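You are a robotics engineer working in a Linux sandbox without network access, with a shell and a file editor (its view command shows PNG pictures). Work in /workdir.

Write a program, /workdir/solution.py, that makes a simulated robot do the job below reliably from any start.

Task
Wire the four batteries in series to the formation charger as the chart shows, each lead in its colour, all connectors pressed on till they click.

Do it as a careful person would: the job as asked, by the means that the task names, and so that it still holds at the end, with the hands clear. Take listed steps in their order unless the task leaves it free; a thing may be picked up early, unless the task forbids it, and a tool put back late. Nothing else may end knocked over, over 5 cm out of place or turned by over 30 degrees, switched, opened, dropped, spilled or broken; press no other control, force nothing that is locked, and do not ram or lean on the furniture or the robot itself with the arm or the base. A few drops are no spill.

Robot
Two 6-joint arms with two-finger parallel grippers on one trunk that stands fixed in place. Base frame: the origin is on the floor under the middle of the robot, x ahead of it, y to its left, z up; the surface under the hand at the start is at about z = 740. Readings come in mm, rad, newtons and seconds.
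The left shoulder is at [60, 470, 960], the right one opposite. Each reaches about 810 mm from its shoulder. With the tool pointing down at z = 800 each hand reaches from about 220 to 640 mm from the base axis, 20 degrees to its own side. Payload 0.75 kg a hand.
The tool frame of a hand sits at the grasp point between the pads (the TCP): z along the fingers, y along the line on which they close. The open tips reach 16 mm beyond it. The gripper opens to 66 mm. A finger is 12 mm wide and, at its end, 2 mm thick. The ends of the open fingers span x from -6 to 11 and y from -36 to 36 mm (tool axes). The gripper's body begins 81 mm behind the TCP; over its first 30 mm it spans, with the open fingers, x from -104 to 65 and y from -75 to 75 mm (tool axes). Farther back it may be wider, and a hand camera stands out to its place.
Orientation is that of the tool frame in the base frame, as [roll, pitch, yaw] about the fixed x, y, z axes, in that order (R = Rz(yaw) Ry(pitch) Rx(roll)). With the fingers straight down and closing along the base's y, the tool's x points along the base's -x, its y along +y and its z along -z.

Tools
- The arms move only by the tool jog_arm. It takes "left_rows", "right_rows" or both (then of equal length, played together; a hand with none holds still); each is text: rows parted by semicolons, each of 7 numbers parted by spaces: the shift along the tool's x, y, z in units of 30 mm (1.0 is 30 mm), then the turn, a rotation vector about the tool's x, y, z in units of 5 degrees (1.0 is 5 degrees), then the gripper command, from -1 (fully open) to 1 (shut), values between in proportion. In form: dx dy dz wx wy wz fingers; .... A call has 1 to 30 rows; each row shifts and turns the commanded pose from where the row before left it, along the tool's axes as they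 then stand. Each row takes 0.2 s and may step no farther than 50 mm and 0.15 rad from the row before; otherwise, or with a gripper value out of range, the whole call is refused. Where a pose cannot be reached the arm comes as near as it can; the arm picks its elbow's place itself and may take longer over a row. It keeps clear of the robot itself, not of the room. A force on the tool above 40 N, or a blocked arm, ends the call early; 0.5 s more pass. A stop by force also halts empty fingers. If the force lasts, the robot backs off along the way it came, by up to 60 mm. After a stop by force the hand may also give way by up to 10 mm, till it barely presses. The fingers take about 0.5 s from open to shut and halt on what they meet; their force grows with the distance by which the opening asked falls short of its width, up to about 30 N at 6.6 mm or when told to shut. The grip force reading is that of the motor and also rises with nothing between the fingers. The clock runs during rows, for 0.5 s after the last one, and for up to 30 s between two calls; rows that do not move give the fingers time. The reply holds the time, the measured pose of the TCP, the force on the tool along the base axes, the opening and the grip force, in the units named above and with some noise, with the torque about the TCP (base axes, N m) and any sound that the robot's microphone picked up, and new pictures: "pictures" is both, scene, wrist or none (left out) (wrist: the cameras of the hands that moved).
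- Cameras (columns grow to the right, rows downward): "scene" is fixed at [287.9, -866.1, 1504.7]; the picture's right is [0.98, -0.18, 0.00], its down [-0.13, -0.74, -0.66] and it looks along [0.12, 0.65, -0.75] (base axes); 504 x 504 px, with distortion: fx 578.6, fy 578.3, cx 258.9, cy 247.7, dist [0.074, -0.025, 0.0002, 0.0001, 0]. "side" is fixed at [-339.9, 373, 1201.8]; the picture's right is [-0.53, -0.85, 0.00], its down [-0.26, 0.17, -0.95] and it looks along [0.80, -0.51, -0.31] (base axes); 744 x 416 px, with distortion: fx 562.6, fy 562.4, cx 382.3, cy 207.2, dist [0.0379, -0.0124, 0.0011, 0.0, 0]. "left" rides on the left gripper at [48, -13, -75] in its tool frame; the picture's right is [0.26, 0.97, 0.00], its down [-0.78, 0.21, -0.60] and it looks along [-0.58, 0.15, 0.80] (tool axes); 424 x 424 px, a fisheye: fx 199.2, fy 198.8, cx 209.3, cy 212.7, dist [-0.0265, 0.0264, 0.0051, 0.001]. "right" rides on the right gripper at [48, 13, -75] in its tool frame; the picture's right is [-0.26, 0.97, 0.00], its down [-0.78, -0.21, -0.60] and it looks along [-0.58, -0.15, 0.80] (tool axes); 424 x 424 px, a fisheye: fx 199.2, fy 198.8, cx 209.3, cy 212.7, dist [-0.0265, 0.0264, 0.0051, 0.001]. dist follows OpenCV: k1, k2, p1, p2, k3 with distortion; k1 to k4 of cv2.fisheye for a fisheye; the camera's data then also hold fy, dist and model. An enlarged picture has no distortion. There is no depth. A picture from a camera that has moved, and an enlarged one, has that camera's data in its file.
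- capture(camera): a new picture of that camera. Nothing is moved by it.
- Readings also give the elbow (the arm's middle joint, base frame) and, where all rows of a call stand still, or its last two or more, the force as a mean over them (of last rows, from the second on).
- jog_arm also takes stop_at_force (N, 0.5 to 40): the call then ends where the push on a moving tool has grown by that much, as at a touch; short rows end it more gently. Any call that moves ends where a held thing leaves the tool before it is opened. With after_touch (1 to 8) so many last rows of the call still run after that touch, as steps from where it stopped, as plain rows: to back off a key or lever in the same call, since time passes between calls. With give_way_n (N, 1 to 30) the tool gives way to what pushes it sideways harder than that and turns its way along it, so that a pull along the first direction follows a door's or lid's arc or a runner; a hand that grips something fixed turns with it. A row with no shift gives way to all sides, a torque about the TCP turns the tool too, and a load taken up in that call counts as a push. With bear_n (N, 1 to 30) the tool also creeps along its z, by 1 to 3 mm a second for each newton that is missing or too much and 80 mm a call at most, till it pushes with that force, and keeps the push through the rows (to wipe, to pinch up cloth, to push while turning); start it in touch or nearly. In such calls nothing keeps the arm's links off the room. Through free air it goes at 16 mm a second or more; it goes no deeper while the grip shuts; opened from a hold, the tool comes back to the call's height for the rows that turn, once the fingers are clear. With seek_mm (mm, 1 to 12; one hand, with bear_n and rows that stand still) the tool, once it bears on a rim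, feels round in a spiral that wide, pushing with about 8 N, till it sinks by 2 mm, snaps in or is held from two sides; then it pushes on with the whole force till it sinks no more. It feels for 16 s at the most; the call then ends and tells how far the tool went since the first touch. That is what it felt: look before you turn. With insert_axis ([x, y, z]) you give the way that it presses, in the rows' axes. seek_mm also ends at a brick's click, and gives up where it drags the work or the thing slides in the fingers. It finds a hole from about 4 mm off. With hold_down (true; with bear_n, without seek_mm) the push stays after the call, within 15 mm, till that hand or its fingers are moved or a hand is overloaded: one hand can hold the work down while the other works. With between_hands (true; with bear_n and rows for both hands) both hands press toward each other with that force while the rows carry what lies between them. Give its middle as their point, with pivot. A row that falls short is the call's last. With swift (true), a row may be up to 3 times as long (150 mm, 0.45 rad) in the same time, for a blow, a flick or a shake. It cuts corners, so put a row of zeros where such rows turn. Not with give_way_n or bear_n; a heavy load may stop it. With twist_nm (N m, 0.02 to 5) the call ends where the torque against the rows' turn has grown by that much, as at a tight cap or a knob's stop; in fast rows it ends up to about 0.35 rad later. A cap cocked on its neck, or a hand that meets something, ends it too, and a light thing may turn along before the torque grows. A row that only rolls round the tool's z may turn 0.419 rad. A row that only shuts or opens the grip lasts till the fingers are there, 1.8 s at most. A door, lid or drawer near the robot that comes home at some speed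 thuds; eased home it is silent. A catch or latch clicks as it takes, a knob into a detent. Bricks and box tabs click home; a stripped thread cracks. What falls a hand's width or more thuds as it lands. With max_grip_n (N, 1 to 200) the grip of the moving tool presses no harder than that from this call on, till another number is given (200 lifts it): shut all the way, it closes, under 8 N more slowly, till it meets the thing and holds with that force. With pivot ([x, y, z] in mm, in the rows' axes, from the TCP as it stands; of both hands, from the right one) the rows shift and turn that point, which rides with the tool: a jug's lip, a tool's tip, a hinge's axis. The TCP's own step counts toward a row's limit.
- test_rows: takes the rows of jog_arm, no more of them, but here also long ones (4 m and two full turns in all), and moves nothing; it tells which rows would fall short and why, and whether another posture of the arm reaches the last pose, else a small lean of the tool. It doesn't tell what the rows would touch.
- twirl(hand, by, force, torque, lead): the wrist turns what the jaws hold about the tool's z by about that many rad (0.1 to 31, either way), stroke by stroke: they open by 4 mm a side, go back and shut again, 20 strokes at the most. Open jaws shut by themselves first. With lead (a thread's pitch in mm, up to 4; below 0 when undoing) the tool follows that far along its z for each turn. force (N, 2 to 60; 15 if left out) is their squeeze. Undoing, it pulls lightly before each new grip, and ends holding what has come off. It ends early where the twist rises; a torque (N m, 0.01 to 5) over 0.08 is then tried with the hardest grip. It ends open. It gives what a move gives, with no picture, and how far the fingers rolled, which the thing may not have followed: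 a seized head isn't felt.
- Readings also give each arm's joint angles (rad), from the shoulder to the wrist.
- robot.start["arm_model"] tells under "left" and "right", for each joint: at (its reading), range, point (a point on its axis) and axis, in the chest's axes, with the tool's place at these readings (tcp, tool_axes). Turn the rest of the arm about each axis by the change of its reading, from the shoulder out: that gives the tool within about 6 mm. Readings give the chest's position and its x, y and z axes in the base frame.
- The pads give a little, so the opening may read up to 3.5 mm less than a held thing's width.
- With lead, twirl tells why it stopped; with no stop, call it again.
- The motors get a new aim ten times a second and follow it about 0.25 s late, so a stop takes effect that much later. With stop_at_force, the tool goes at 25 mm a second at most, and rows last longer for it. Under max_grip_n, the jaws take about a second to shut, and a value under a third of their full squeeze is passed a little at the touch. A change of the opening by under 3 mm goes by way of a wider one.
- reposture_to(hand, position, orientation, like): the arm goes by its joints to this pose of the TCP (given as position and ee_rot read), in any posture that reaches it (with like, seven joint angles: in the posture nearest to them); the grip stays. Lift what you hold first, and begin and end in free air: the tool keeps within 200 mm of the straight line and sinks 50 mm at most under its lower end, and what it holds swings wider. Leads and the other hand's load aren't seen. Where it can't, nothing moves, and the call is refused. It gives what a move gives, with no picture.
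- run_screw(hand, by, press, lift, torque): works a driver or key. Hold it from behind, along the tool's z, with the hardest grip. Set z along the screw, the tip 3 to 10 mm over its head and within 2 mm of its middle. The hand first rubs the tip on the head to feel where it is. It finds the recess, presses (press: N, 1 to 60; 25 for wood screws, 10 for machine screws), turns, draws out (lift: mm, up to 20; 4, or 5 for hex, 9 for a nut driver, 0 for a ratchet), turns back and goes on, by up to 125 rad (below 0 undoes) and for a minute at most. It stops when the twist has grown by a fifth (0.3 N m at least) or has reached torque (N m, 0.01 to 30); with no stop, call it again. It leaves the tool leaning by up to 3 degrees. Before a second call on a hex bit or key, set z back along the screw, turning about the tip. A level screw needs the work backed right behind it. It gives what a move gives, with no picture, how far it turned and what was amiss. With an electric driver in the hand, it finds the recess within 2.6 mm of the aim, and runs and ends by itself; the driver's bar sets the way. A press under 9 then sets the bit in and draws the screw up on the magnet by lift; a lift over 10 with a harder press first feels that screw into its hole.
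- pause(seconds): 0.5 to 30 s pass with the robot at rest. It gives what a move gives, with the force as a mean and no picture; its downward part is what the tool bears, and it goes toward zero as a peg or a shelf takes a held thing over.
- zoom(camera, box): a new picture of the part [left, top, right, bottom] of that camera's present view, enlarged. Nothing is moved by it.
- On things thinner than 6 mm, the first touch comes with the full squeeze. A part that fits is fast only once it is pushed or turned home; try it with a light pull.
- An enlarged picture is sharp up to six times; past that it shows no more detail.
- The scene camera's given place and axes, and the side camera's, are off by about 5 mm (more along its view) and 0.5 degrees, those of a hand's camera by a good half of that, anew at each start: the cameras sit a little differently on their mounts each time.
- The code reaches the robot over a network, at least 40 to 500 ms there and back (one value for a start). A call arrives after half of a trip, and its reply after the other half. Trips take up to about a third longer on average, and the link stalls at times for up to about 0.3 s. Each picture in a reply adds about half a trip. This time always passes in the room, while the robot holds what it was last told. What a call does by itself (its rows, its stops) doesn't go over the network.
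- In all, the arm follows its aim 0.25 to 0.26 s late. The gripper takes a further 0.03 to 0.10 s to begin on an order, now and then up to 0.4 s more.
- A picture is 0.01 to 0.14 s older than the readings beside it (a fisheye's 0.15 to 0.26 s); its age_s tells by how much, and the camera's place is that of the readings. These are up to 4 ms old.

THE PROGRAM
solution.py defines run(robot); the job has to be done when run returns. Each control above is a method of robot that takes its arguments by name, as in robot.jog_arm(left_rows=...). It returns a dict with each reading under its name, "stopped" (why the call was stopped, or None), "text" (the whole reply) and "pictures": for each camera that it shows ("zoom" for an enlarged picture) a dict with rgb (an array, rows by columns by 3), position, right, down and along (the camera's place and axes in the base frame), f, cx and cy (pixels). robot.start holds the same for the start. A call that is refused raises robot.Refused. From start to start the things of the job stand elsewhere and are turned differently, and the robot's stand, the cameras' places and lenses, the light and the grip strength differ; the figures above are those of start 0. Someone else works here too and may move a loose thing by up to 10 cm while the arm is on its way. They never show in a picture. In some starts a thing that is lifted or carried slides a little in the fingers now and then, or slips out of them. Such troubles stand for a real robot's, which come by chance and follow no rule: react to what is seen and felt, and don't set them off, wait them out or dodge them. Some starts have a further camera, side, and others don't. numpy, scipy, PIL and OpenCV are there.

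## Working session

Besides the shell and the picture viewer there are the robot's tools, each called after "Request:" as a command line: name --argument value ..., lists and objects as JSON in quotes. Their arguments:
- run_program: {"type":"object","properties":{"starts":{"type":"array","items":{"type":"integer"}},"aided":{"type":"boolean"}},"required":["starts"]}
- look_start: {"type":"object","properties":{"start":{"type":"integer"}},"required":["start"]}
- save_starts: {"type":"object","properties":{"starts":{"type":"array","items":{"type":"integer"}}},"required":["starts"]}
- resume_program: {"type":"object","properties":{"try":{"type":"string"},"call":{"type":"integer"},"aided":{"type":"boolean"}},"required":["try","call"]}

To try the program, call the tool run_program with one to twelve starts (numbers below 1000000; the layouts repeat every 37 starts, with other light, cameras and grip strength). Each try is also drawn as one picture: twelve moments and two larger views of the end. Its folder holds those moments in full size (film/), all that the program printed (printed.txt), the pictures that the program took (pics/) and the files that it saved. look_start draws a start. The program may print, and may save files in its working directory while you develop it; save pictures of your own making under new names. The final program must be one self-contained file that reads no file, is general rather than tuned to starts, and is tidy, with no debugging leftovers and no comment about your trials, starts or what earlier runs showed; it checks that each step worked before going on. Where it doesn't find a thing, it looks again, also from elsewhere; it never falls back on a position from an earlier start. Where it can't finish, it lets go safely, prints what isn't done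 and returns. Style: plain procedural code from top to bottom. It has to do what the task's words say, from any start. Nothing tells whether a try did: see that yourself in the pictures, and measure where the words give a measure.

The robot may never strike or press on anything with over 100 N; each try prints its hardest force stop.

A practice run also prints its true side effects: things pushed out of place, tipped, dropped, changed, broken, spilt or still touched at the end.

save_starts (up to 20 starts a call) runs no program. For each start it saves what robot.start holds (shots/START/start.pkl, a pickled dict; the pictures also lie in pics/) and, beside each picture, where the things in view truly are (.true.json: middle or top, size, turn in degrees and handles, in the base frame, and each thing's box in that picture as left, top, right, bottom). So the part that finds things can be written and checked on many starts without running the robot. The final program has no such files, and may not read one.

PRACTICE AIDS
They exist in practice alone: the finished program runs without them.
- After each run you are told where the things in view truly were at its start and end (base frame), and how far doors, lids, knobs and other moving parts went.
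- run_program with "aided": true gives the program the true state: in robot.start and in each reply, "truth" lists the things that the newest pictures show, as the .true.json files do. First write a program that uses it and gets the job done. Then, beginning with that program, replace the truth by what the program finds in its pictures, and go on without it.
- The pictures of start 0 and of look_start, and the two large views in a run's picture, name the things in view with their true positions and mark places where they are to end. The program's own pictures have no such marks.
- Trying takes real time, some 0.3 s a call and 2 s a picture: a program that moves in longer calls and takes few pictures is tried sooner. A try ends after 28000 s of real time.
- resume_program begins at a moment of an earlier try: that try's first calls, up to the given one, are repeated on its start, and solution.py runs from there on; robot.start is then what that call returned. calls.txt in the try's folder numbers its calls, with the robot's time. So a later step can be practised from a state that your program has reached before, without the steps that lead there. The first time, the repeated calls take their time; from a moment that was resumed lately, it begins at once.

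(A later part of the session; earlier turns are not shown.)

```bash
cd /workdir && cat src/b_air.py src/b_cal.py
```

```text
# ---------------------------------------------------------------- keeping clear

def finger_points(opening, margin=0.0):
    """Points on the fingers' surfaces in the tool's frame, by finger, by depth behind the tip and round the section."""
    side, depth, across, outward = combinations([-1, 1], FINGER_DEPTHS, [0, 0.5, 1], [0, 1])
    back, front = -2.2 - 0.32 * depth - margin, 8 + 0.18 * depth + np.interp(depth, [55, 68], [0, 7]) + margin
    inner, outer = opening / 2 + 0.08 * depth - margin, opening / 2 + 2.3 + 0.38 * depth + margin
    return np.column_stack([back + across * (front - back), side * (inner + outward * (outer - inner)), 16 - depth + margin * (depth == 0)])


def body_balls(arm):
    """Balls (x, y, z, radius) that cover the gripper's rail, motor and cameras, in the tool's frame."""
    rail = [(x, y, -98, 18) for x in (-10, 10) for y in range(-60, 61, 20)]
    roots = [(x, y, -72, 16) for x in (-10, 10) for y in (-40, -20, 20, 40)]
    big_camera = [(x, y, z, radius) for x, z, radius in ((-108, -127, 29), (-78, -146, 25), (-50, -150, 23)) for y in (-10, 10)]
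    return np.array(rail + roots + big_camera + [(54, 14 * arm.side, -83, 15), (0, 0, -135, 42), (0, 0, -185, 50)], float)


def box_distance(points, low, high):
    out = np.maximum(np.subtract(low, points), np.subtract(points, high))
    return norm(np.maximum(out, 0)) + np.minimum(out.max(-1), 0)


def pillar_distance(points, x, y, radius, top):
    out = np.stack([np.hypot(points[..., 0] - x, points[..., 1] - y) - radius, points[..., 2] - top], -1)
    return norm(np.maximum(out, 0)) + np.minimum(out.max(-1), 0)


def rod_distance(points, a, b, radius):
    part = np.clip((points - a) @ (b - a) / max((b - a) @ (b - a), 1e-6), 0, 1)
    return norm(points - a - part[..., None] * (b - a)) - radius


def fixture_distance(points):
    """How far points are from the tray, the batteries and the charger."""
    return np.min([box_distance(place(inverse(world.fixture), points), low, high) for low, high in BLOCKS], axis=0)


def room_distance(points, spare=None, posts=True):
    """How far points are from all that stands fast; the post named `spare` doesn't count."""
    distances = [points[..., 2] - TABLE, box_distance(points, (-400, -900, 0), (195, 900, 838))]
    distances += [pillar_distance(points, *arm.shoulder[:2], 95, 1000) for arm in world.arms]
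    if world.fixture is not None:
        local = place(inverse(world.fixture), points)
        distances += [box_distance(local, low, high) for low, high in BLOCKS + NEIGHBOURS]
        for name, (x, y) in POSTS.items() if posts else ():
            distances.append(pillar_distance(local, x, y, 12.5, POST_FOOT + 0.5))
            if name != spare:
                distances.append(pillar_distance(local, x, y, *((14, POST_FOOT + 35) if name in world.plugged else (6, POST_TOP))))
    if world.chart is not None:
        local = place(inverse(world.chart), points)
        board = 0.94 * local[..., 0] - 0.34 * (local[..., 2] - TABLE)
        distances.append(np.maximum(box_distance(local, (0, -world.chart_width, 0), (210, world.chart_width, 1012)), -board))
    return np.min(distances, axis=0)


def loose_distance(points, spare=None):
    """How far points are from the connectors that lie about, but for `spare`."""
    distances = [np.full(points.shape[:-1], 500.0)]
    for other in world.loose:
        if other is not spare:
            distances += [rod_distance(points, *place(other.pose, [(0, 0, 7), (0, 0, 26)]), 13),
                          rod_distance(points, *place(other.pose, [(0, 0, 20), (18, 0, 20)]), 4)]
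    return np.min(distances, axis=0)


def body_clearance(arm, q, post=None, spare=None):
    """The least gap between the room and the gripper's body or the forearm."""
    elbow, wrist, T = chain(arm, q)
    balls = body_balls(arm)
    forearm = wrist[..., None, :] + np.linspace(0.15, 0.75, 4)[:, None] * (elbow - wrist)[..., None, :]
    points = np.concatenate([place(T, balls[:, :3]), forearm], -2)
    gaps = np.minimum(room_distance(points, post), loose_distance(points, spare))
    return (gaps - np.append(balls[:, 3], [42] * 4)).min(-1)


def finger_clearance(T, opening, post=None, spare=None):
    points = place(T, finger_points(opening))
    return np.minimum(room_distance(points, post), loose_distance(points, spare)).min(-1)


def clearance(arm, q):
    """The least gap between the room and the arm."""
    tips = place(forward(arm, q), finger_points(arm.opening)[1::6])
    return np.minimum(body_clearance(arm, q), np.minimum(room_distance(tips), loose_distance(tips)).min(-1) - 5)


def between(corners):
    """A joint path through these joint angles, in small steps."""
    return np.vstack([np.linspace(a, b, int(abs(b - a).max() / 0.04) + 2) for a, b in zip(corners, corners[1:])])


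def travel(arm, goal, room=45.0):
    """Takes the empty hand to these joint angles, as high over everything as needed."""
    start, best = joints(arm), None
    for lift in (0, 0.1, 0.2, 0.35, 0.5, 0.7):
        rise = np.array([0, -lift, 0, 0, 0, 0])
        path = between([start, np.maximum(start + rise, JOINT_LOW), np.maximum(goal + rise, JOINT_LOW), goal])
        gaps, tips = clearance(arm, path), forward(arm, path)[:, :3, 3]
        needed = np.minimum(room, np.minimum(gaps[0] + 0.3 * norm(tips - tips[0]), gaps[-1] + 0.3 * norm(tips - tips[-1])))
        lack = (needed - gaps).max()
        if best is None or lack < best[0] - 1:
            best = lack, path, gaps.min() - min(gaps[0], gaps[-1], 10)
        if lack < 3:
            break
    return best[2] > -3 and follow(arm, best[1], 45.0, rest=2)


def park(arm):
    arm.parked = arm.parked or travel(arm, solve(arm, pose(arm.shoulder + (260, 0, 110), DOWN)))


def make_way(arm):
    """Parks the other arm."""
    park(world.arms[arm is world.arms[0]])


def vantage_points(arm, target, distances, room=30.0):
    """Joint angles from which the hand's camera has `target` in free view, and the lines of sight."""
    heading, tilt, roll, distance = combinations(np.radians(np.arange(0, 360, 20)), np.radians([-40, -25, -12, 0, 15, 30, 45]),
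                                                 np.radians([-35, -18, 0, 18, 35]), distances)
    R = turn(2, heading) @ turn(1, -tilt) @ turn(0, roll) @ DOWN
    sight = R @ unit(np.array([-0.24, -0.08 * arm.side, 0.97]))
    q = solve(arm, pose(target - R @ arm.mount[:3, 3] - distance[:, None] * sight, R))
    good = (slack(arm, q) > 0.08) & (q[:, 4] > 0.45) & (sight[:, 2] < -0.55) & (abs(q[:, 3]) < 1.3)
    good[good] = clearance(arm, q[good]) > room
    return q[good], sight[good]


# ---------------------------------------------------------------- calibration

def find_caps(view):
    """The middles of the yellow spots that are as large as a vent cap."""
    rgb = view.rgb.astype(np.float32)
    yellow = np.minimum(rgb[..., 0], rgb[..., 1]) - rgb[..., 2]
    peak = cv2.dilate(cv2.GaussianBlur(yellow, (0, 0), 0.8), np.ones((9, 9)))
    mask = (yellow > 0.15 * (rgb.max(2) + 10)) & (yellow > 25) & (yellow > 0.55 * peak)
    _, _, stats, uv = cv2.connectedComponentsWithStats(mask.astype(np.uint8), connectivity=4)
    uv, area = uv[1:], stats[1:, 4]
    steep = np.clip(-rays(view, uv)[:, 2], 0.01, 1)
    distance = (view.pose[2, 3] - CAPS[0, 2]) / steep
    expected = (133 * steep + 39 * np.sqrt(1 - steep ** 2)) * (view.focal[0] / distance) ** 2
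    return uv[(steep > 0.4) & (area > 6) & (area > 0.55 * expected) & (area < 1.9 * expected)]


def match_caps(view, reach):
    """Pairs the yellow spots with the pattern of caps, within `reach` of where it is expected."""
    uv = find_caps(view)
    if len(uv) < 12:
        return None
    frame = pose() if world.fixture is None else world.fixture
    spots = place(inverse(frame), on_level(view, uv, CAPS[0, 2]))[:, :2]
    tree = cKDTree(spots)
    scale, angle, spot, cap = combinations(np.linspace(0.88, 1.12, 5), np.radians(np.arange(-24, 25, 3)), np.arange(len(uv)), [0, 6, 12, 18])
    R = turn(2, angle)[:, :2, :2] * scale[:, None, None]
    guesses = (CAPS[None, :, :2] - CAPS[cap, None, :2]) @ np.swapaxes(R, 1, 2) + spots[spot, None]
    guesses = guesses[norm(guesses.mean(1)) < reach]
    if not len(guesses):
        return None
    distance, nearest = tree.query(guesses)
    best = None
    for k in np.argsort(-np.clip(1 - (distance / 7) ** 2, 0, 1).sum(1))[:40:4]:
        good, partner, x = distance[k] < 7, nearest[k], np.zeros(6)
        caps = place(frame, np.column_stack([CAPS[:, :2] + guesses[k].mean(0), CAPS[:, 2]]))
        middle = caps.mean(0)
        for tolerance in (5, 3, 2):
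            if good.sum() < 8:
                break
            x = least_squares(lambda x: np.append(project(view, middle + place(nudge(x), caps[good] - middle)) - uv[partner[good]],
                                                  x / (100, 100, 50, 0.3, 0.3, 1)), x, loss='soft_l1').x
            moved = middle + place(nudge(x), caps - middle)
            miss, partner = cKDTree(rays(view, uv)).query(unit(moved - view.pose[:3, 3]))
            good = miss * norm(moved - view.pose[:3, 3]) < tolerance
        else:
            if best is None or good.sum() > len(best.marks):
                best = Record(view=view, marks=CAPS[good], uv=uv[partner[good]], middle=moved.mean(0), caps=True)
    return best if best is not None and len(best.marks) >= (16 if world.fixture is None else 12) else None


def match_posts(view):
    """Finds the bright tops of the posts near where they are expected."""
    across = np.arange(-13, 13.1, 0.25)
    patch, hand = np.column_stack(combinations(across, across, [POST_TOP])), hand_mask(view)
    radius = norm(patch[:, :2]).reshape(len(across), -1)[24:-24, 24:-24]
    shapes = np.float32([ramp(radius, 5.0, 4.4), ramp(radius, 7.0, 6.5) - ramp(radius, 5.0, 4.4)])
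    marks, uv = [], []
    for x, y in POSTS.values():
        points = place(world.fixture, patch + (x, y, 0))
        way, at = points.mean(0) - view.pose[:3, 3], project(view, points)
        if way[2] < -0.6 * norm(way) and norm(way) < 270 and sample(hand, at, 255).mean() < 20:
            image = sample(view.rgb, at).min(1).reshape(len(across), -1).astype(np.float32)
            disc, ring = (cv2.matchTemplate(image, shape / shape.sum(), cv2.TM_CCORR) for shape in shapes)
            best = np.unravel_index((disc - 0.5 * ring).argmax(), disc.shape)
            off = (np.array(best) - 24) / 4
            if abs(off).max() < 5.5 and disc[best] - ring[best] > max(38, 70 - 0.5 * ring[best]):
                marks.append((x, y, POST_TOP))
                uv.append(project(view, place(world.fixture, np.append(off + (x, y), POST_TOP))))
    return Record(view=view, marks=np.array(marks), uv=np.array(uv), caps=False) if marks else None


def calibrate():
    """Fits the joints' offsets, the cameras' mounts, the tray's place and the caps' seeming height to all marks seen so far."""
    spread = np.concatenate([np.tile([0.04] * 6 + [2.0, 2.0, 3.0] + [0.005] * 3, 2), [300, 300, 0.02, 1.5]])
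    prior = np.concatenate([np.zeros(24), world.matches[0].middle[:2], [0, 0]])

    def misses(x):
        for arm, part in zip(world.arms, (x[:12], x[12:24])):
            arm.offset, arm.mount_error = part[:6].copy(), part[6:].copy()
        world.fixture = pose((x[24], x[25], 0), turn(2, x[26]))
        for match in world.matches:
            aim_view(match.view)
            match.miss = project(match.view, place(world.fixture, match.marks + match.caps * x[27] * UP)) - match.uv
        return np.concatenate([match.miss.ravel() / (0.65 if match.caps else 0.4) for match in world.matches] + [(x - prior) / spread])

    rough = least_squares(misses, prior, x_scale=spread, method='lm').x
    misses(least_squares(misses, rough, x_scale=spread, loss='soft_l1', max_nfev=12).x)
    errors = [np.median(norm(match.miss)) * match.caps for match in world.matches]
    if len(errors) > 4 and max(errors) > 1.3 + 2 * np.median(errors):
        del world.matches[np.argmax(errors)]
        calibrate()


def sight_fixture(arm, reach):
    """Takes a picture and, if it shows the caps, improves the calibration with it."""
    view = capture(arm)
    match = match_caps(view, reach)
    if match is not None:
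        world.matches.append(match)
        calibrate()
    return view, match is not None


def find_fixture():
    """Looks over the table from several places till the caps are found."""
    left, right = world.arms
    for arm, x, y, heading, tilt in ((right, 440, -50, 0.0, 0.3), (right, 400, -100, 0.3, 0.5), (left, 400, -50, -0.6, 0.5), (right, 400, -150, 0.3, 0.1),
                                     (left, 400, 60, -0.3, 0.1), (right, 450, -280, 0.3, 0.3), (left, 450, 200, -0.3, 0.3)):
        travel(arm, solve(arm, pose((x, y, 1035), turn(2, heading) @ turn(1, -tilt) @ DOWN)))
        if sight_fixture(arm, 2000)[1]:
            world.chart, world.chart_width = world.fixture @ pose((150, 0, 0)), 400.0
            return arm
        park(arm)
    return None


def varied_postures(arm, spot, distances, count):
    """Postures that differ as much as they can, from which the hand's camera looks down on a spot of the tray's frame."""
    q, sight = vantage_points(arm, place(world.fixture, (*spot, POST_FOOT)), distances, room=55)
    good = (sight[:, 2] < max(-0.85, np.percentile(sight[:, 2], 40))) & (abs(q[:, 5]) < 2.4)
    q, sight = q[good], sight[good]
    scaled = q * (3, 2, 2, 1, 1.5, 0.6)
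    chosen = [np.argmin(sight[:, 2] + 0.3 * abs(q[:, 3]) + 0.3 * abs(q[:, 5]))]
    while len(chosen) < count:
        chosen.append(norm(scaled[:, None] - scaled[chosen]).min(1).argmax())
    return list(q[chosen])


def calibrate_arm(arm):
    """Calibrates an arm on the caps, then more finely on the posts; gives the pictures, or None if too few show the caps."""
    postures = varied_postures(arm, (0, -25 * arm.side), [190, 240], 14)
    views, found = [], 0
    for q in postures[:1] + sorted(postures[1:7], key=lambda q: q[5]) + postures[7:]:
        if found < 7 and travel(arm, q, 60):
            view, seen = sight_fixture(arm, 70 if found < 3 else 25)
            views.append(view)
            found += seen
    if found < 4:
        return None
    for q in sorted(varied_postures(arm, (0, 190 if arm.name == 'left' else -90), [150, 190], 3), key=lambda q: -q[5]):
        if travel(arm, q, 60):
            views.append(capture(arm))
    for view in views:
        aim_view(view)
    world.matches += filter(None, map(match_posts, views))
    calibrate()
    return views
```

```bash
cd /workdir && cat src/c_see.py
```

```text
# ---------------------------------------------------------------- seeing

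def ramp(value, low, high):
    return np.clip((value - low) / (high - low), 0, 1)


def hand_mask(view):
    """The pixels that show the hand itself, or lie outside the fisheye's circle."""
    hand = np.zeros(view.rgb.shape[:2], np.uint8)
    local = place(inverse(view.pose) @ view.tool, finger_points(view.width, 0.8)).reshape(2, len(FINGER_DEPTHS), 6, 3)
    for finger in local:
        for part in zip(finger, finger[1:]):
            if np.vstack(part)[:, 2].min() > 1:
                cv2.fillConvexPoly(hand, cv2.convexHull(np.clip(pixels(view, np.vstack(part)), -9000, 9000).round().astype(np.int32)), 255)
    if view.fisheye is not None:
        v, u = np.indices(hand.shape)
        hand[(np.hypot(u - view.middle[0], v - view.middle[1]) > 1.02 * view.focal[0]) | (v > view.middle[1] + 0.7 * view.focal[1])] = 255
    return hand


def classify(view):
    """Adds maps to a picture: of the hand, of what lies behind each pixel, and from 0 to 255 of the colours."""
    origin, uv = view.pose[:3, 3], np.indices(view.rgb.shape[:2])[::-1].transpose(1, 2, 0)
    view.hand = hand_mask(view)
    view.reach = np.minimum(fixture_range(origin, rays(view, uv)), 5000).astype(np.float32)
    ground = place(inverse(world.fixture), on_level(view, uv, TABLE))[..., :2]
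    bare = (view.reach == 5000) & np.all((ground > BENCH[0]) & (ground < BENCH[1]), -1)
    view.bare = 255 * cv2.erode(bare.astype(np.uint8), np.ones((3, 3)))
    rgb = view.rgb.astype(np.float32)
    smooth = cv2.GaussianBlur(rgb, (0, 0), 1.2)
    table = smooth[bare & (view.hand == 0) & (ground[..., 0] < 220)]
    if len(table) > 3000:
        view.arm.table_colour = np.median(table[table[:, 1] >= np.percentile(table[:, 1], 55)], axis=0)
    r, g, b = np.moveaxis((rgb if view.fisheye is not None else smooth) / view.arm.table_colour, 2, 0)
    tint = np.moveaxis(smooth / view.arm.table_colour, 2, 0)
    greenness = tint[1] - (tint[0] + tint[2]) / 2
    glare = ramp(greenness / (tint[1] + 0.02), -0.06, -0.11) * ramp(tint[1], 0.85, 0.72) * (abs(tint[0] - tint[2]) < 0.15 * tint[1])
    maps = {'red': ramp((r - g) / (r + g + 0.1), 0.14, 0.36), 'blue': ramp((b - r) / (b + r + 0.1), 0.08, 0.26),
            'black': np.maximum(glare, ramp(np.maximum(g + 2.5 * np.clip(greenness, -0.06, 0.03), np.maximum(r, b) - 0.15), 0.72, 0.42)),
            'table': (abs(tint[0] - tint[1]) < 0.08 * tint[1]) & (abs(tint[2] - tint[1]) < 0.08 * tint[1]) & (g > 0.6),
            'chart': (greenness < -0.08 * tint[1]) & (g > 0.7) & (abs(r - b) < 0.25)}
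    view.maps = {name: (255.0 * value).astype(np.uint8) for name, value in maps.items()}
    return view


def sample(image, uv, outside=0):
    """The image's values at these pixels."""
    flat = np.clip(uv, -99, 9999).reshape(-1, 2).astype(np.float32)
    parts = [cv2.remap(image, flat[None, k:k + 30000], None, cv2.INTER_LINEAR, borderValue=outside)[0] for k in range(0, len(flat), 30000)]
    return np.concatenate(parts).reshape(uv.shape[:-1] + image.shape[2:])


def fixture_range(origin, directions):
    """How far rays run before they meet the tray, the batteries or the charger."""
    start, way = place(inverse(world.fixture), origin), directions @ world.fixture[:3, :3] + 1e-9
    reach = np.full(way.shape[:-1], np.inf)
    for low, high in BLOCKS:
        a, b = (low - start) / way, (high - start) / way
        enter, leave = np.minimum(a, b).max(-1), np.maximum(a, b).min(-1)
        reach = np.where((enter < leave) & (enter > 0), np.minimum(reach, enter), reach)
    return reach


def sightings(view, points):
    """For each point its pixel and distance, whether nothing hides it, and whether bare table lies behind it."""
    local = (points - view.pose[:3, 3]) @ view.pose[:3, :3]
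    uv, distance = pixels(view, local), norm(local)
    visible = (sample(view.hand, uv, 255) < 20) & (sample(view.reach, uv) > distance) & (local[..., 2] > 0.3 * distance)
    return uv, distance, visible, sample(view.bare, uv) > 200


def spot_connectors(views, colour, points):
    """The points round which every view shows a lump of this colour as thick as a connector."""
    pro, contra, clear, total = np.zeros((4, len(points)))
    for view in views:
        uv, distance, visible, bare = sightings(view, points)
        mask = ((view.maps[colour] > 110) | (view.hand > 0)).astype(np.uint8)
        size = (sample(cv2.distanceTransform(mask, cv2.DIST_L2, 5), uv) + 0.3) * distance / view.focal[0]
        visible &= distance < 2.3 * view.focal[0]
        pro += visible & (size >= 6.5)
        contra += visible & (size < 4.5)
        clear += visible & bare & (size >= 6.5) & (size < 17)
        total += visible * np.minimum(size, 11)
    score = np.where((pro >= 2) & (clear >= 1) & (contra <= 0.2 * pro), total / np.maximum(pro + contra, 1) + 0.2 * np.minimum(clear, 5), 0)
    found = []
    while score.max(initial=0) > 0:
        near = norm(points - points[score.argmax()])
        found.append(points[(near < 8) & (score > score.max() - 1)].mean(0))
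        score[near < 19] = 0
    return found


def evidence(views, colour, middle, radius, step):
    """Rays round `middle`, how much of the colour each shows, and how much that counts."""
    a, b = combinations(*[np.arange(-radius, radius + 0.1, step)] * 2)
    disc = np.column_stack([a, b])[np.hypot(a, b) <= radius]
    parts = []
    for view in views:
        origin = view.pose[:3, 3]
        across = unit(np.cross(middle - origin, view.pose[:3, 1]))
        points = middle + disc @ np.array([across, unit(np.cross(across, middle - origin))])
        uv, distance, visible, bare = sightings(view, points + 8 * unit(origin - points))
        shown = sample(view.maps[colour], uv) / 255
        screened = bare * np.max([sample(view.maps[other], uv) for other in COLOURS if other != colour], axis=0) / 255
        weight = np.where(bare | (colour == 'red'), 1 - 0.35 * shown, 1 - shown) * (1 - screened * (1 - shown))
        weight *= min(1, 1.2 * view.focal[0] / distance.mean()) * (screened.mean() < 0.45)
        parts.append(np.column_stack([np.broadcast_to(origin, points.shape), unit(points - origin), shown, weight])[visible & (weight > 0.05)])
    parts = np.vstack(parts + [np.zeros((0, 8))])
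    for other in world.loose:
        if 17 < norm(other.middle - middle) < 110:
            parts = parts[cylinder_outline(Record(origin=parts[:, :3], way=parts[:, 3:6]), other.middle, other.pose[:3, 2], RADIUS, HEIGHT) > 1.5]
    return Record(origin=parts[:, :3], way=parts[:, 3:6], shown=parts[:, 6], weight=parts[:, 7], step=step)


def cylinder_outline(seen, middle, axis, radius, length):
    """How far each ray passes outside a cylinder's outline."""
    offset = seen.origin - middle
    offset = offset - seen.way * np.einsum('ij,ij->i', offset, seen.way)[:, None]
    cosine = abs(seen.way @ axis)[:, None]
    sine = np.sqrt(np.maximum(1 - cosine ** 2, 1e-8))
    along = abs(offset @ axis)[:, None] / sine
    across = np.sqrt(np.maximum(np.einsum('ij,ij->i', offset, offset)[:, None] - along ** 2, 0))
    angle = np.linspace(0, np.pi / 2, 7)
    support = length / 2 * sine * np.sin(angle) + radius * np.sqrt(np.cos(angle) ** 2 + (cosine * np.sin(angle)) ** 2)
    return (across * np.cos(angle) + along * np.sin(angle) - support).max(1)


def misfit(seen, T, softness, boot=True):
    """The weighted differences between a connector at the pose T and what the rays show; the boot comes with the top's bevel."""
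    radius, length = (RADIUS - 0.4, HEIGHT - 1.2) if boot else (RADIUS - 0.2, HEIGHT)
    outside = cylinder_outline(seen, place(T, (0, 0, length / 2)), T[:3, 2], radius, length - 0.2)
    if boot:
        outside = np.minimum(outside, cylinder_outline(seen, place(T, (BOOT_END - 5, 0, BOOT_LEVEL)), T[:3, 0], BOOT_RADIUS, 10))
    return (0.5 - 0.5 * np.tanh(outside / softness) - seen.shown) * seen.weight * seen.step


def refine(seen, T, softness, boot, prior):
    """The pose near T that fits best, and its cost; `prior` gives further residuals for a pose."""
    centre = pose((0, 0, HEIGHT / 2))

    def moved(x):
        return T @ centre @ nudge(x * (1, 1, 1, 0.07, 0.07, 0.07)) @ inverse(centre)

    fit = least_squares(lambda x: np.concatenate([misfit(seen, moved(x), softness, boot), prior(moved(x)), 0.03 * x]),
                        np.zeros(6), max_nfev=14, ftol=1e-4, xtol=1e-3)
    return moved(fit.x), 2 * fit.cost


def on_table(T):
    """A residual that draws a connector's lowest point to the table, as long as it is near."""
    lowest = place(T, (0, 0, HEIGHT / 2))[2] - HEIGHT / 2 * abs(T[2, 2]) - RADIUS * np.sqrt(max(1 - T[2, 2] ** 2, 0) + 1e-4)
    return [3 * np.arctan((lowest - TABLE) / 2), min(lowest - TABLE + 2, 0)]


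def connector_at(T, colour, post=None, **more):
    return Record(pose=T, middle=place(T, (0, 0, HEIGHT / 2)), colour=colour, post=post, partner=None, cable=None, clutter=None, **more)


def hollowness(views, T, level):
    """From -1 to 1, how surely the pictures show the face of a connector at this level as flat or as having a bore."""
    ring, outward, total = turn(2, HEADINGS[::3])[:, :, 0], np.sign(level - HEIGHT / 2) * T[:3, 2], 0.0
    for view in views:
        way = view.pose[:3, 3] - place(T, (0, 0, level))
        uv, _, visible, _ = sightings(view, place(T, np.vstack([2 * ring, 4.5 * ring, 8.6 * ring]) + level * UP))
        inner, rim = np.split(np.log(sample(view.rgb, uv).sum(-1) + 15.0), [2 * len(ring)])
        contrast, scatter = (np.median(abs(values - np.median(rim))) for values in (inner, rim))
        if visible.all() and norm(way) < 0.5 * view.focal[0] and scatter < max(0.05, min(0.15, 0.5 * contrast)):
            total += ramp(outward @ unit(way), 0.22, 0.4) * (2 * ramp(contrast, 0.05, 0.17) - 1)
    return np.clip(total, -1, 1)


def fit_connector(views, colour, middle):
    """The connector near `middle`, whether it stands, lies or leans."""
    seen = evidence(views, colour, middle, 28, 2.0)
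    if len(seen.shown) < 300:
        return None
    lying = [pose((*middle[:2], max(TABLE + RADIUS, middle[2] - 3)), turn(2, heading) @ turn(1, np.pi / 2)) for heading in np.radians([0, 45, 90, 135])]
    starts = [T @ pose((0, 0, -HEIGHT / 2)) for T in lying + [pose((*middle[:2], max(TABLE + HEIGHT / 2, middle[2])))]]
    T = min((refine(seen, T, 1.8, False, on_table) for T in starts), key=lambda fit: fit[1])[0]
    seen = evidence(views, colour, place(T, (0, 0, HEIGHT / 2)), 26, 1.0)
    T = refine(seen, T, 0.8, False, on_table)[0]
    fits = []
    for end in (T, T @ pose((0, 0, HEIGHT), turn(0, np.pi))):
        rolled = [end @ pose(R=turn(2, angle)) for angle in HEADINGS]
        rolled = [T for T in rolled if place(T, (BOOT_END, 0, BOOT_LEVEL))[2] > TABLE - 1] or rolled
        fit, cost = refine(seen, min(rolled, key=lambda T: np.sum(misfit(seen, T, 0.8) ** 2)), 0.6, True, on_table)
        fits.append((cost + 20 * (hollowness(views, end, HEIGHT) - hollowness(views, end, 0) + (end[2, 2] < -0.7)), fit))
    T = min(fits, key=lambda fit: fit[0])[1]
    return connector_at(T, colour, flaw=flaw(seen, T), margin=abs(fits[0][0] - fits[1][0]))


def flaw(seen, T):
    """The share of a connector's inside that isn't its colour, plus that of a band round it that is."""
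    outside = cylinder_outline(seen, place(T, (0, 0, HEIGHT / 2)), T[:3, 2], RADIUS, HEIGHT)
    inner, band = outside < -1.2, (outside > 1.2) & (outside < 5)
    if inner.sum() * seen.step ** 2 < 150 or band.sum() * seen.step ** 2 < 80:
        return 9.0
    return 4 * np.average(1 - seen.shown[inner], weights=seen.weight[inner]) + np.average(seen.shown[band], weights=seen.weight[band])


def cable_doubt(views, colour, points):
    """From 0 to 1, how much the pictures speak against a cable at each of these points."""
    against, count = 0.1, 0.4
    for view in views:
        uv, distance, visible, bare = sightings(view, points)
        doubt = ramp(sample(view.gaps, uv) * distance / view.focal[0], 0.3, 3.5)
        weight = visible * np.minimum(1, (1.3 * view.focal[0] / distance) ** 2) * np.where(bare | (colour == 'red'), 1, doubt)
        against, count = against + weight * doubt, count + weight
    return np.where(np.minimum(points[:, 2] - TABLE, fixture_distance(points)) < 0.5, 3.0, against / count)


def ranks(costs, places):
    """For each of these, how many that cost less lie in the same cell of a unit grid."""
    cells = np.round(places).astype(np.int64) @ 601 ** np.arange(places.shape[1], dtype=np.int64)
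    order, rank = np.lexsort((costs, cells)), np.zeros(len(costs))
    rank[order] = np.arange(len(costs)) - np.searchsorted(cells[order], cells[order])
    return rank


def trace_cables(views, colour, ends):
    """The cable that fits the pictures best between any two of these connectors: its cost and its course, by pair."""
    for view in views:
        view.gaps = cv2.distanceTransform((view.maps[colour] < 70).astype(np.uint8), cv2.DIST_L2, 5)
    angle = np.radians(np.arange(0, 360, 15))
    rings = [place(end.pose, turn(2, angle) @ (CABLE_ROOT, 0, BOOT_LEVEL)) for end in ends]
    ring_costs = [4 * cable_doubt(views, colour, ring) + 0.6 * (1 - np.cos(angle)) for ring in rings]
    bend, around = (np.append(v, 0) for v in combinations([0.13, 0.3, 0.6], np.radians(np.arange(0, 360, 60))))
    steps, cables = 27, {}
    for first, ring in enumerate(rings):
        root, heading, rise = combinations(np.argsort(ring_costs[first])[:8], np.radians(np.arange(0, 360, 20)), np.radians(np.arange(-60, 90, 20)))
        course, way, cost = ring[root, None], (turn(2, heading) @ turn(1, -rise))[:, :, 0], ring_costs[first][root]
        for count in range(1, steps + 2):
            across, spin = unit(np.cross(way, UP) + 1e-6), (around + count)[:, None, None]
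            ways = (np.cos(bend)[:, None, None] * way
                    + np.sin(bend)[:, None, None] * (np.cos(spin) * across + np.sin(spin) * np.cross(across, way))).reshape(-1, 3)
            parents = np.tile(np.arange(len(way)), len(bend))
            points = course[parents, -1] + CABLE_LENGTH / steps * ways
            inside = np.min([norm(points - end.middle) for end in ends], axis=0) < 13
            costs = cost[parents] + np.repeat(1.6 * bend ** 2, len(way)) + cable_doubt(views, colour, points) + 0.2 * inside
            keep = np.flatnonzero(ranks(costs, np.hstack([points / 4, ways * 1.6])) == 0)
            keep = keep[np.argsort(costs[keep] + 0.15 * ranks(costs[keep], points[keep] / 30))[:600]]
            course, way, cost = np.concatenate([course[parents[keep]], points[keep, None]], 1), ways[keep], costs[keep]
            for second in range(len(ends)) if count >= steps - 1 else ():
                total = cost + (0.25 * np.maximum(norm(course[:, -1, None] - rings[second]) - 4, 0) + ring_costs[second]).min(1)
                pair = min(first, second), max(first, second)
                if second != first and total.min() < cables.get(pair, (np.inf,))[0]:
                    cables[pair] = total.min(), course[total.argmin()]
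    return cables


def pairings(members, singles):
    """All ways to split these into pairs, with up to so many left single."""
    if not members:
        return [[]]
    ways = pairings(members[1:], singles - 1) if singles else []
    return ways + [[(members[0], other)] + rest for other in members[1:] for rest in pairings([m for m in members[1:] if m != other], singles)]


def find_chart(views):
    """Finds the chart's foot: a straight border with table before it and white board behind it."""
    x, y = np.arange(100, 420, 4.0), np.arange(-400, 500, 4.0)
    ground = place(world.fixture, np.column_stack(combinations(x, y, [TABLE])))
    board, table, count = np.zeros((3, len(ground)))
    for view in views:
        uv, _, visible, _ = sightings(view, ground)
        board += visible * sample(view.maps['chart'], uv) / 255
        table += visible * sample(view.maps['table'], uv) / 255
        count += visible
    board, table = ((v / np.maximum(count, 1)).reshape(len(x), len(y)).astype(np.float32) for v in (board, table))
    cx, cy, angle = combinations(np.arange(120, 330, 4.0), np.arange(-150, 250, 10.0), np.radians(np.arange(-30, 31, 2)))
    feet = pose(np.column_stack([cx, cy, 0 * cx]), turn(2, angle))
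    score = 0
    for image, depth in ((board, 7), (table, -7)):
        points = place(feet, [(depth, along, 0) for along in range(-200, 201, 20)])
        score = score + sample(image, (points[..., 1::-1] - (y[0], x[0])) / 4).mean(1)
    if score.max() > 1.1:
        world.chart, world.chart_width = world.fixture @ feet[score.argmax()], 235.0


def best_vantage(arm, target, distances, cost):
    q, sight = vantage_points(arm, target, distances)
    if not len(q):
        return None, np.inf
    costs = cost(sight) + 0.06 * abs(q[:, 3]) + 0.05 * abs(q - joints(arm)).max(1)
    return q[costs.argmin()], costs.min()


def survey(lookouts, level=TABLE, distances=(240, 290)):
    """Pictures from above of these places of the tray's frame, each by the arm that is better placed."""
    views, targets = [], [place(world.fixture, (x, y, level)) for x, y in lookouts]
    plans = []
    for target in targets:
        options = [(arm, *best_vantage(arm, target, distances, lambda sight: sight[:, 2])) for arm in world.arms]
        plans.append(min(options, key=lambda option: option[2] + 0.0003 * norm(target - option[0].shoulder)))
    for arm, q, _ in sorted(plans, key=lambda plan: (plan[0].parked, plan[0].name)):
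        make_way(arm)
        arm.opening = FULL_OPENING
        if q is not None and travel(arm, q):
            views.append(classify(capture(arm)))
    return views


def find_connectors(views, colour, count, heights):
    """Adds up to so many connectors of a colour, with their middles at about these heights, to the loose ones."""
    points = np.vstack([shifted_to(bench_spots(3, 6), height) for height in heights])
    gaps = fixture_distance(points + 3 * UP)
    points = points[(room_distance(points + 3 * UP, posts=False) > 8) & ((points[:, 2] < TABLE + HEIGHT / 2) | (gaps < 50))]
    others = [other for other in world.loose if other.colour != colour]
    found = [connector_at(pose(spot - HEIGHT / 2 * UP), colour, flaw=9.0) for spot in spot_connectors(views, colour, points)[:count + 4]]
    for second_round in (False, True):
        for k, rough in enumerate(found):
            world.loose = others + found
            if not second_round or sum(norm(other.middle - rough.middle) < 55 for other in found) > 1:
                found[k] = fit_connector(views, colour, rough.middle) or rough
        fits, found = sorted(found, key=lambda fit: fit.flaw), []
        for fit in fits:
            refuted = sum(norm(fit.middle - spot) < 18 for spot in world.phantoms) > (fit.middle[2] < TABLE + 30)
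            if fit.flaw < (1.6 if second_round else 3.0) and not refuted and all(norm(fit.middle - other.middle) > 18 for other in found):
                found.append(fit)
    world.loose = others + found[:count]
    return found[:count]


def inspect(arm, connector):
    """Three enlarged pictures of a connector that show it from above and from its ends, if possible with bare table behind it."""
    target = connector.middle
    q, sight = vantage_points(arm, target, [150, 190], room=22)
    cameras = place(forward(arm, q), arm.mount[:3, 3])
    hidden, end_on = np.zeros(len(q)), np.minimum(abs(sight @ connector.pose[:3, 2]), 0.5)
    for offset in ((18, 0, 0), (-18, 0, 0), (0, 18, 0), (0, -18, 0), (0, 0, 18)):
        blocked = fixture_range(cameras, unit(target + offset - cameras))
        hidden += np.where(blocked < norm(target - cameras), 1.0, 0.25 * np.isfinite(blocked))
    views, used = [], []
    while len(used) < 3 and len(q):
        worth = np.minimum(np.min([norm(sight - other) for other in used], axis=0), 0.85) + end_on if used else -sight[:, 2]
        k = np.argmin(0.4 * hidden - worth + 0.1 * abs(q[:, 3]) + 0.08 * abs(q - joints(arm)).max(1))
        used.append(sight[k])
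        if travel(arm, q[k], 30):
            views.append(close_up(arm, target, 48))
    return views


def find_clutter(views, connector):
    """Points round a connector at which the pictures show cables, its own among them, or other connectors."""
    across = np.arange(-35, 36, 2.5)
    points = connector.middle + np.column_stack(combinations(across, across, across[7:-3]))
    pro, contra = np.zeros((2, len(points)))
    for view in views:
        uv, _, visible, bare = sightings(view, points)
        seen = Record(origin=np.broadcast_to(view.pose[:3, 3], points.shape), way=unit(points - view.pose[:3, 3]))
        beside = cylinder_outline(seen, connector.middle, connector.pose[:3, 2], RADIUS, HEIGHT) > 2
        shown = np.max([sample(view.maps[colour], uv) for colour in COLOURS], axis=0) > 110
        pro += visible * np.where(beside, bare & shown, 0.5)
        contra += visible & beside & ~shown
    return points[(pro >= len(views) / 2 + 0.5) & (contra == 0) & (points[:, 2] > TABLE + 1) & (fixture_distance(points) > 3)]


def examine(arm, connector):
    """Improves a connector's pose from close by; tells whether it is still there."""
    make_way(arm)
    arm.opening, views = FULL_OPENING, []
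    for _ in range(2):
        views += inspect(arm, connector)
        fit = fit_connector(views, connector.colour, connector.middle)
        if fit is None or fit.flaw > 1.3 or norm(fit.middle - connector.middle) > 14:
            return False
        connector.pose, connector.middle, connector.flaw = fit.pose, fit.middle, fit.flaw
        if fit.margin > 15:
            break
    connector.clutter = find_clutter(views, connector)
    return True


def last_look(arm, connector):
    """The pose of the connector before the fingers, or None if it is gone."""
    seen = evidence([close_up(arm, connector.middle, 34)], connector.colour, connector.middle, 26, 0.8)
    if len(seen.shown) < 300:
        return connector.pose
    start = inverse(connector.pose)

    def prior(T):
        return np.append(1.5 * (place(T, (0, 0, HEIGHT / 2)) - connector.middle), 60 * Rotation.from_matrix((start @ T)[:3, :3]).as_rotvec())

    T = refine(seen, connector.pose, 0.6, True, prior)[0]
    moved = norm(place(T, (0, 0, HEIGHT / 2)) - connector.middle) > 4
    return None if moved or max(1.8, connector.flaw + 1) < flaw(seen, T) < 9 else T


def look_in_hand(arm, colour, held):
    """The held connector's pose in the tool's frame, or None if the picture doesn't show it clearly."""
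    now = tool(arm)
    middle = place(now @ held, (0, 0, HEIGHT / 2))
    view = close_up(arm, middle, 36)
    rough, seen = evidence([view], colour, middle, 34, 1.5), evidence([view], colour, middle, 30, 0.7)
    pinch = (0, 0, (PINCH - held[:3, 3]) @ held[:3, 2])

    def prior(T):
        local = inverse(now) @ T
        slid = place(local, pinch) - place(held, pinch)
        spin = Rotation.from_matrix(held[:3, :3].T @ local[:3, :3]).as_rotvec()
        beyond = max(abs(place(inverse(local), PINCH)[2] - HEIGHT / 2) - HEIGHT / 2 + 1, 0)
        return np.concatenate([[3 * slid[1], 150 * local[1, 2], 4 * beyond], 2 * np.arctan(slid[::2] / 2), np.arctan(spin / 0.15)])

    if len(seen.shown) < 300:
        return None
    starts = [now @ held]
    for swings in np.array_split(np.arange(-3.0, 3.1, 0.15), 11):
        group = [now @ pivoted(held, lean_of(held) + swing) @ pose((0, 0, slide)) for swing in swings for slide in (-8, -4, 0, 4, 8)]
        starts.append(min(group, key=lambda T: np.sum(misfit(rough, T, 1.5) ** 2) + np.sum(prior(T) ** 2)))
    T = min((refine(seen, refine(rough, start, 1.2, True, prior)[0], 0.4, True, prior) for start in starts), key=lambda fit: fit[1])[0]
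    return centred(inverse(now) @ T) if flaw(seen, T) < 1.5 else None
```

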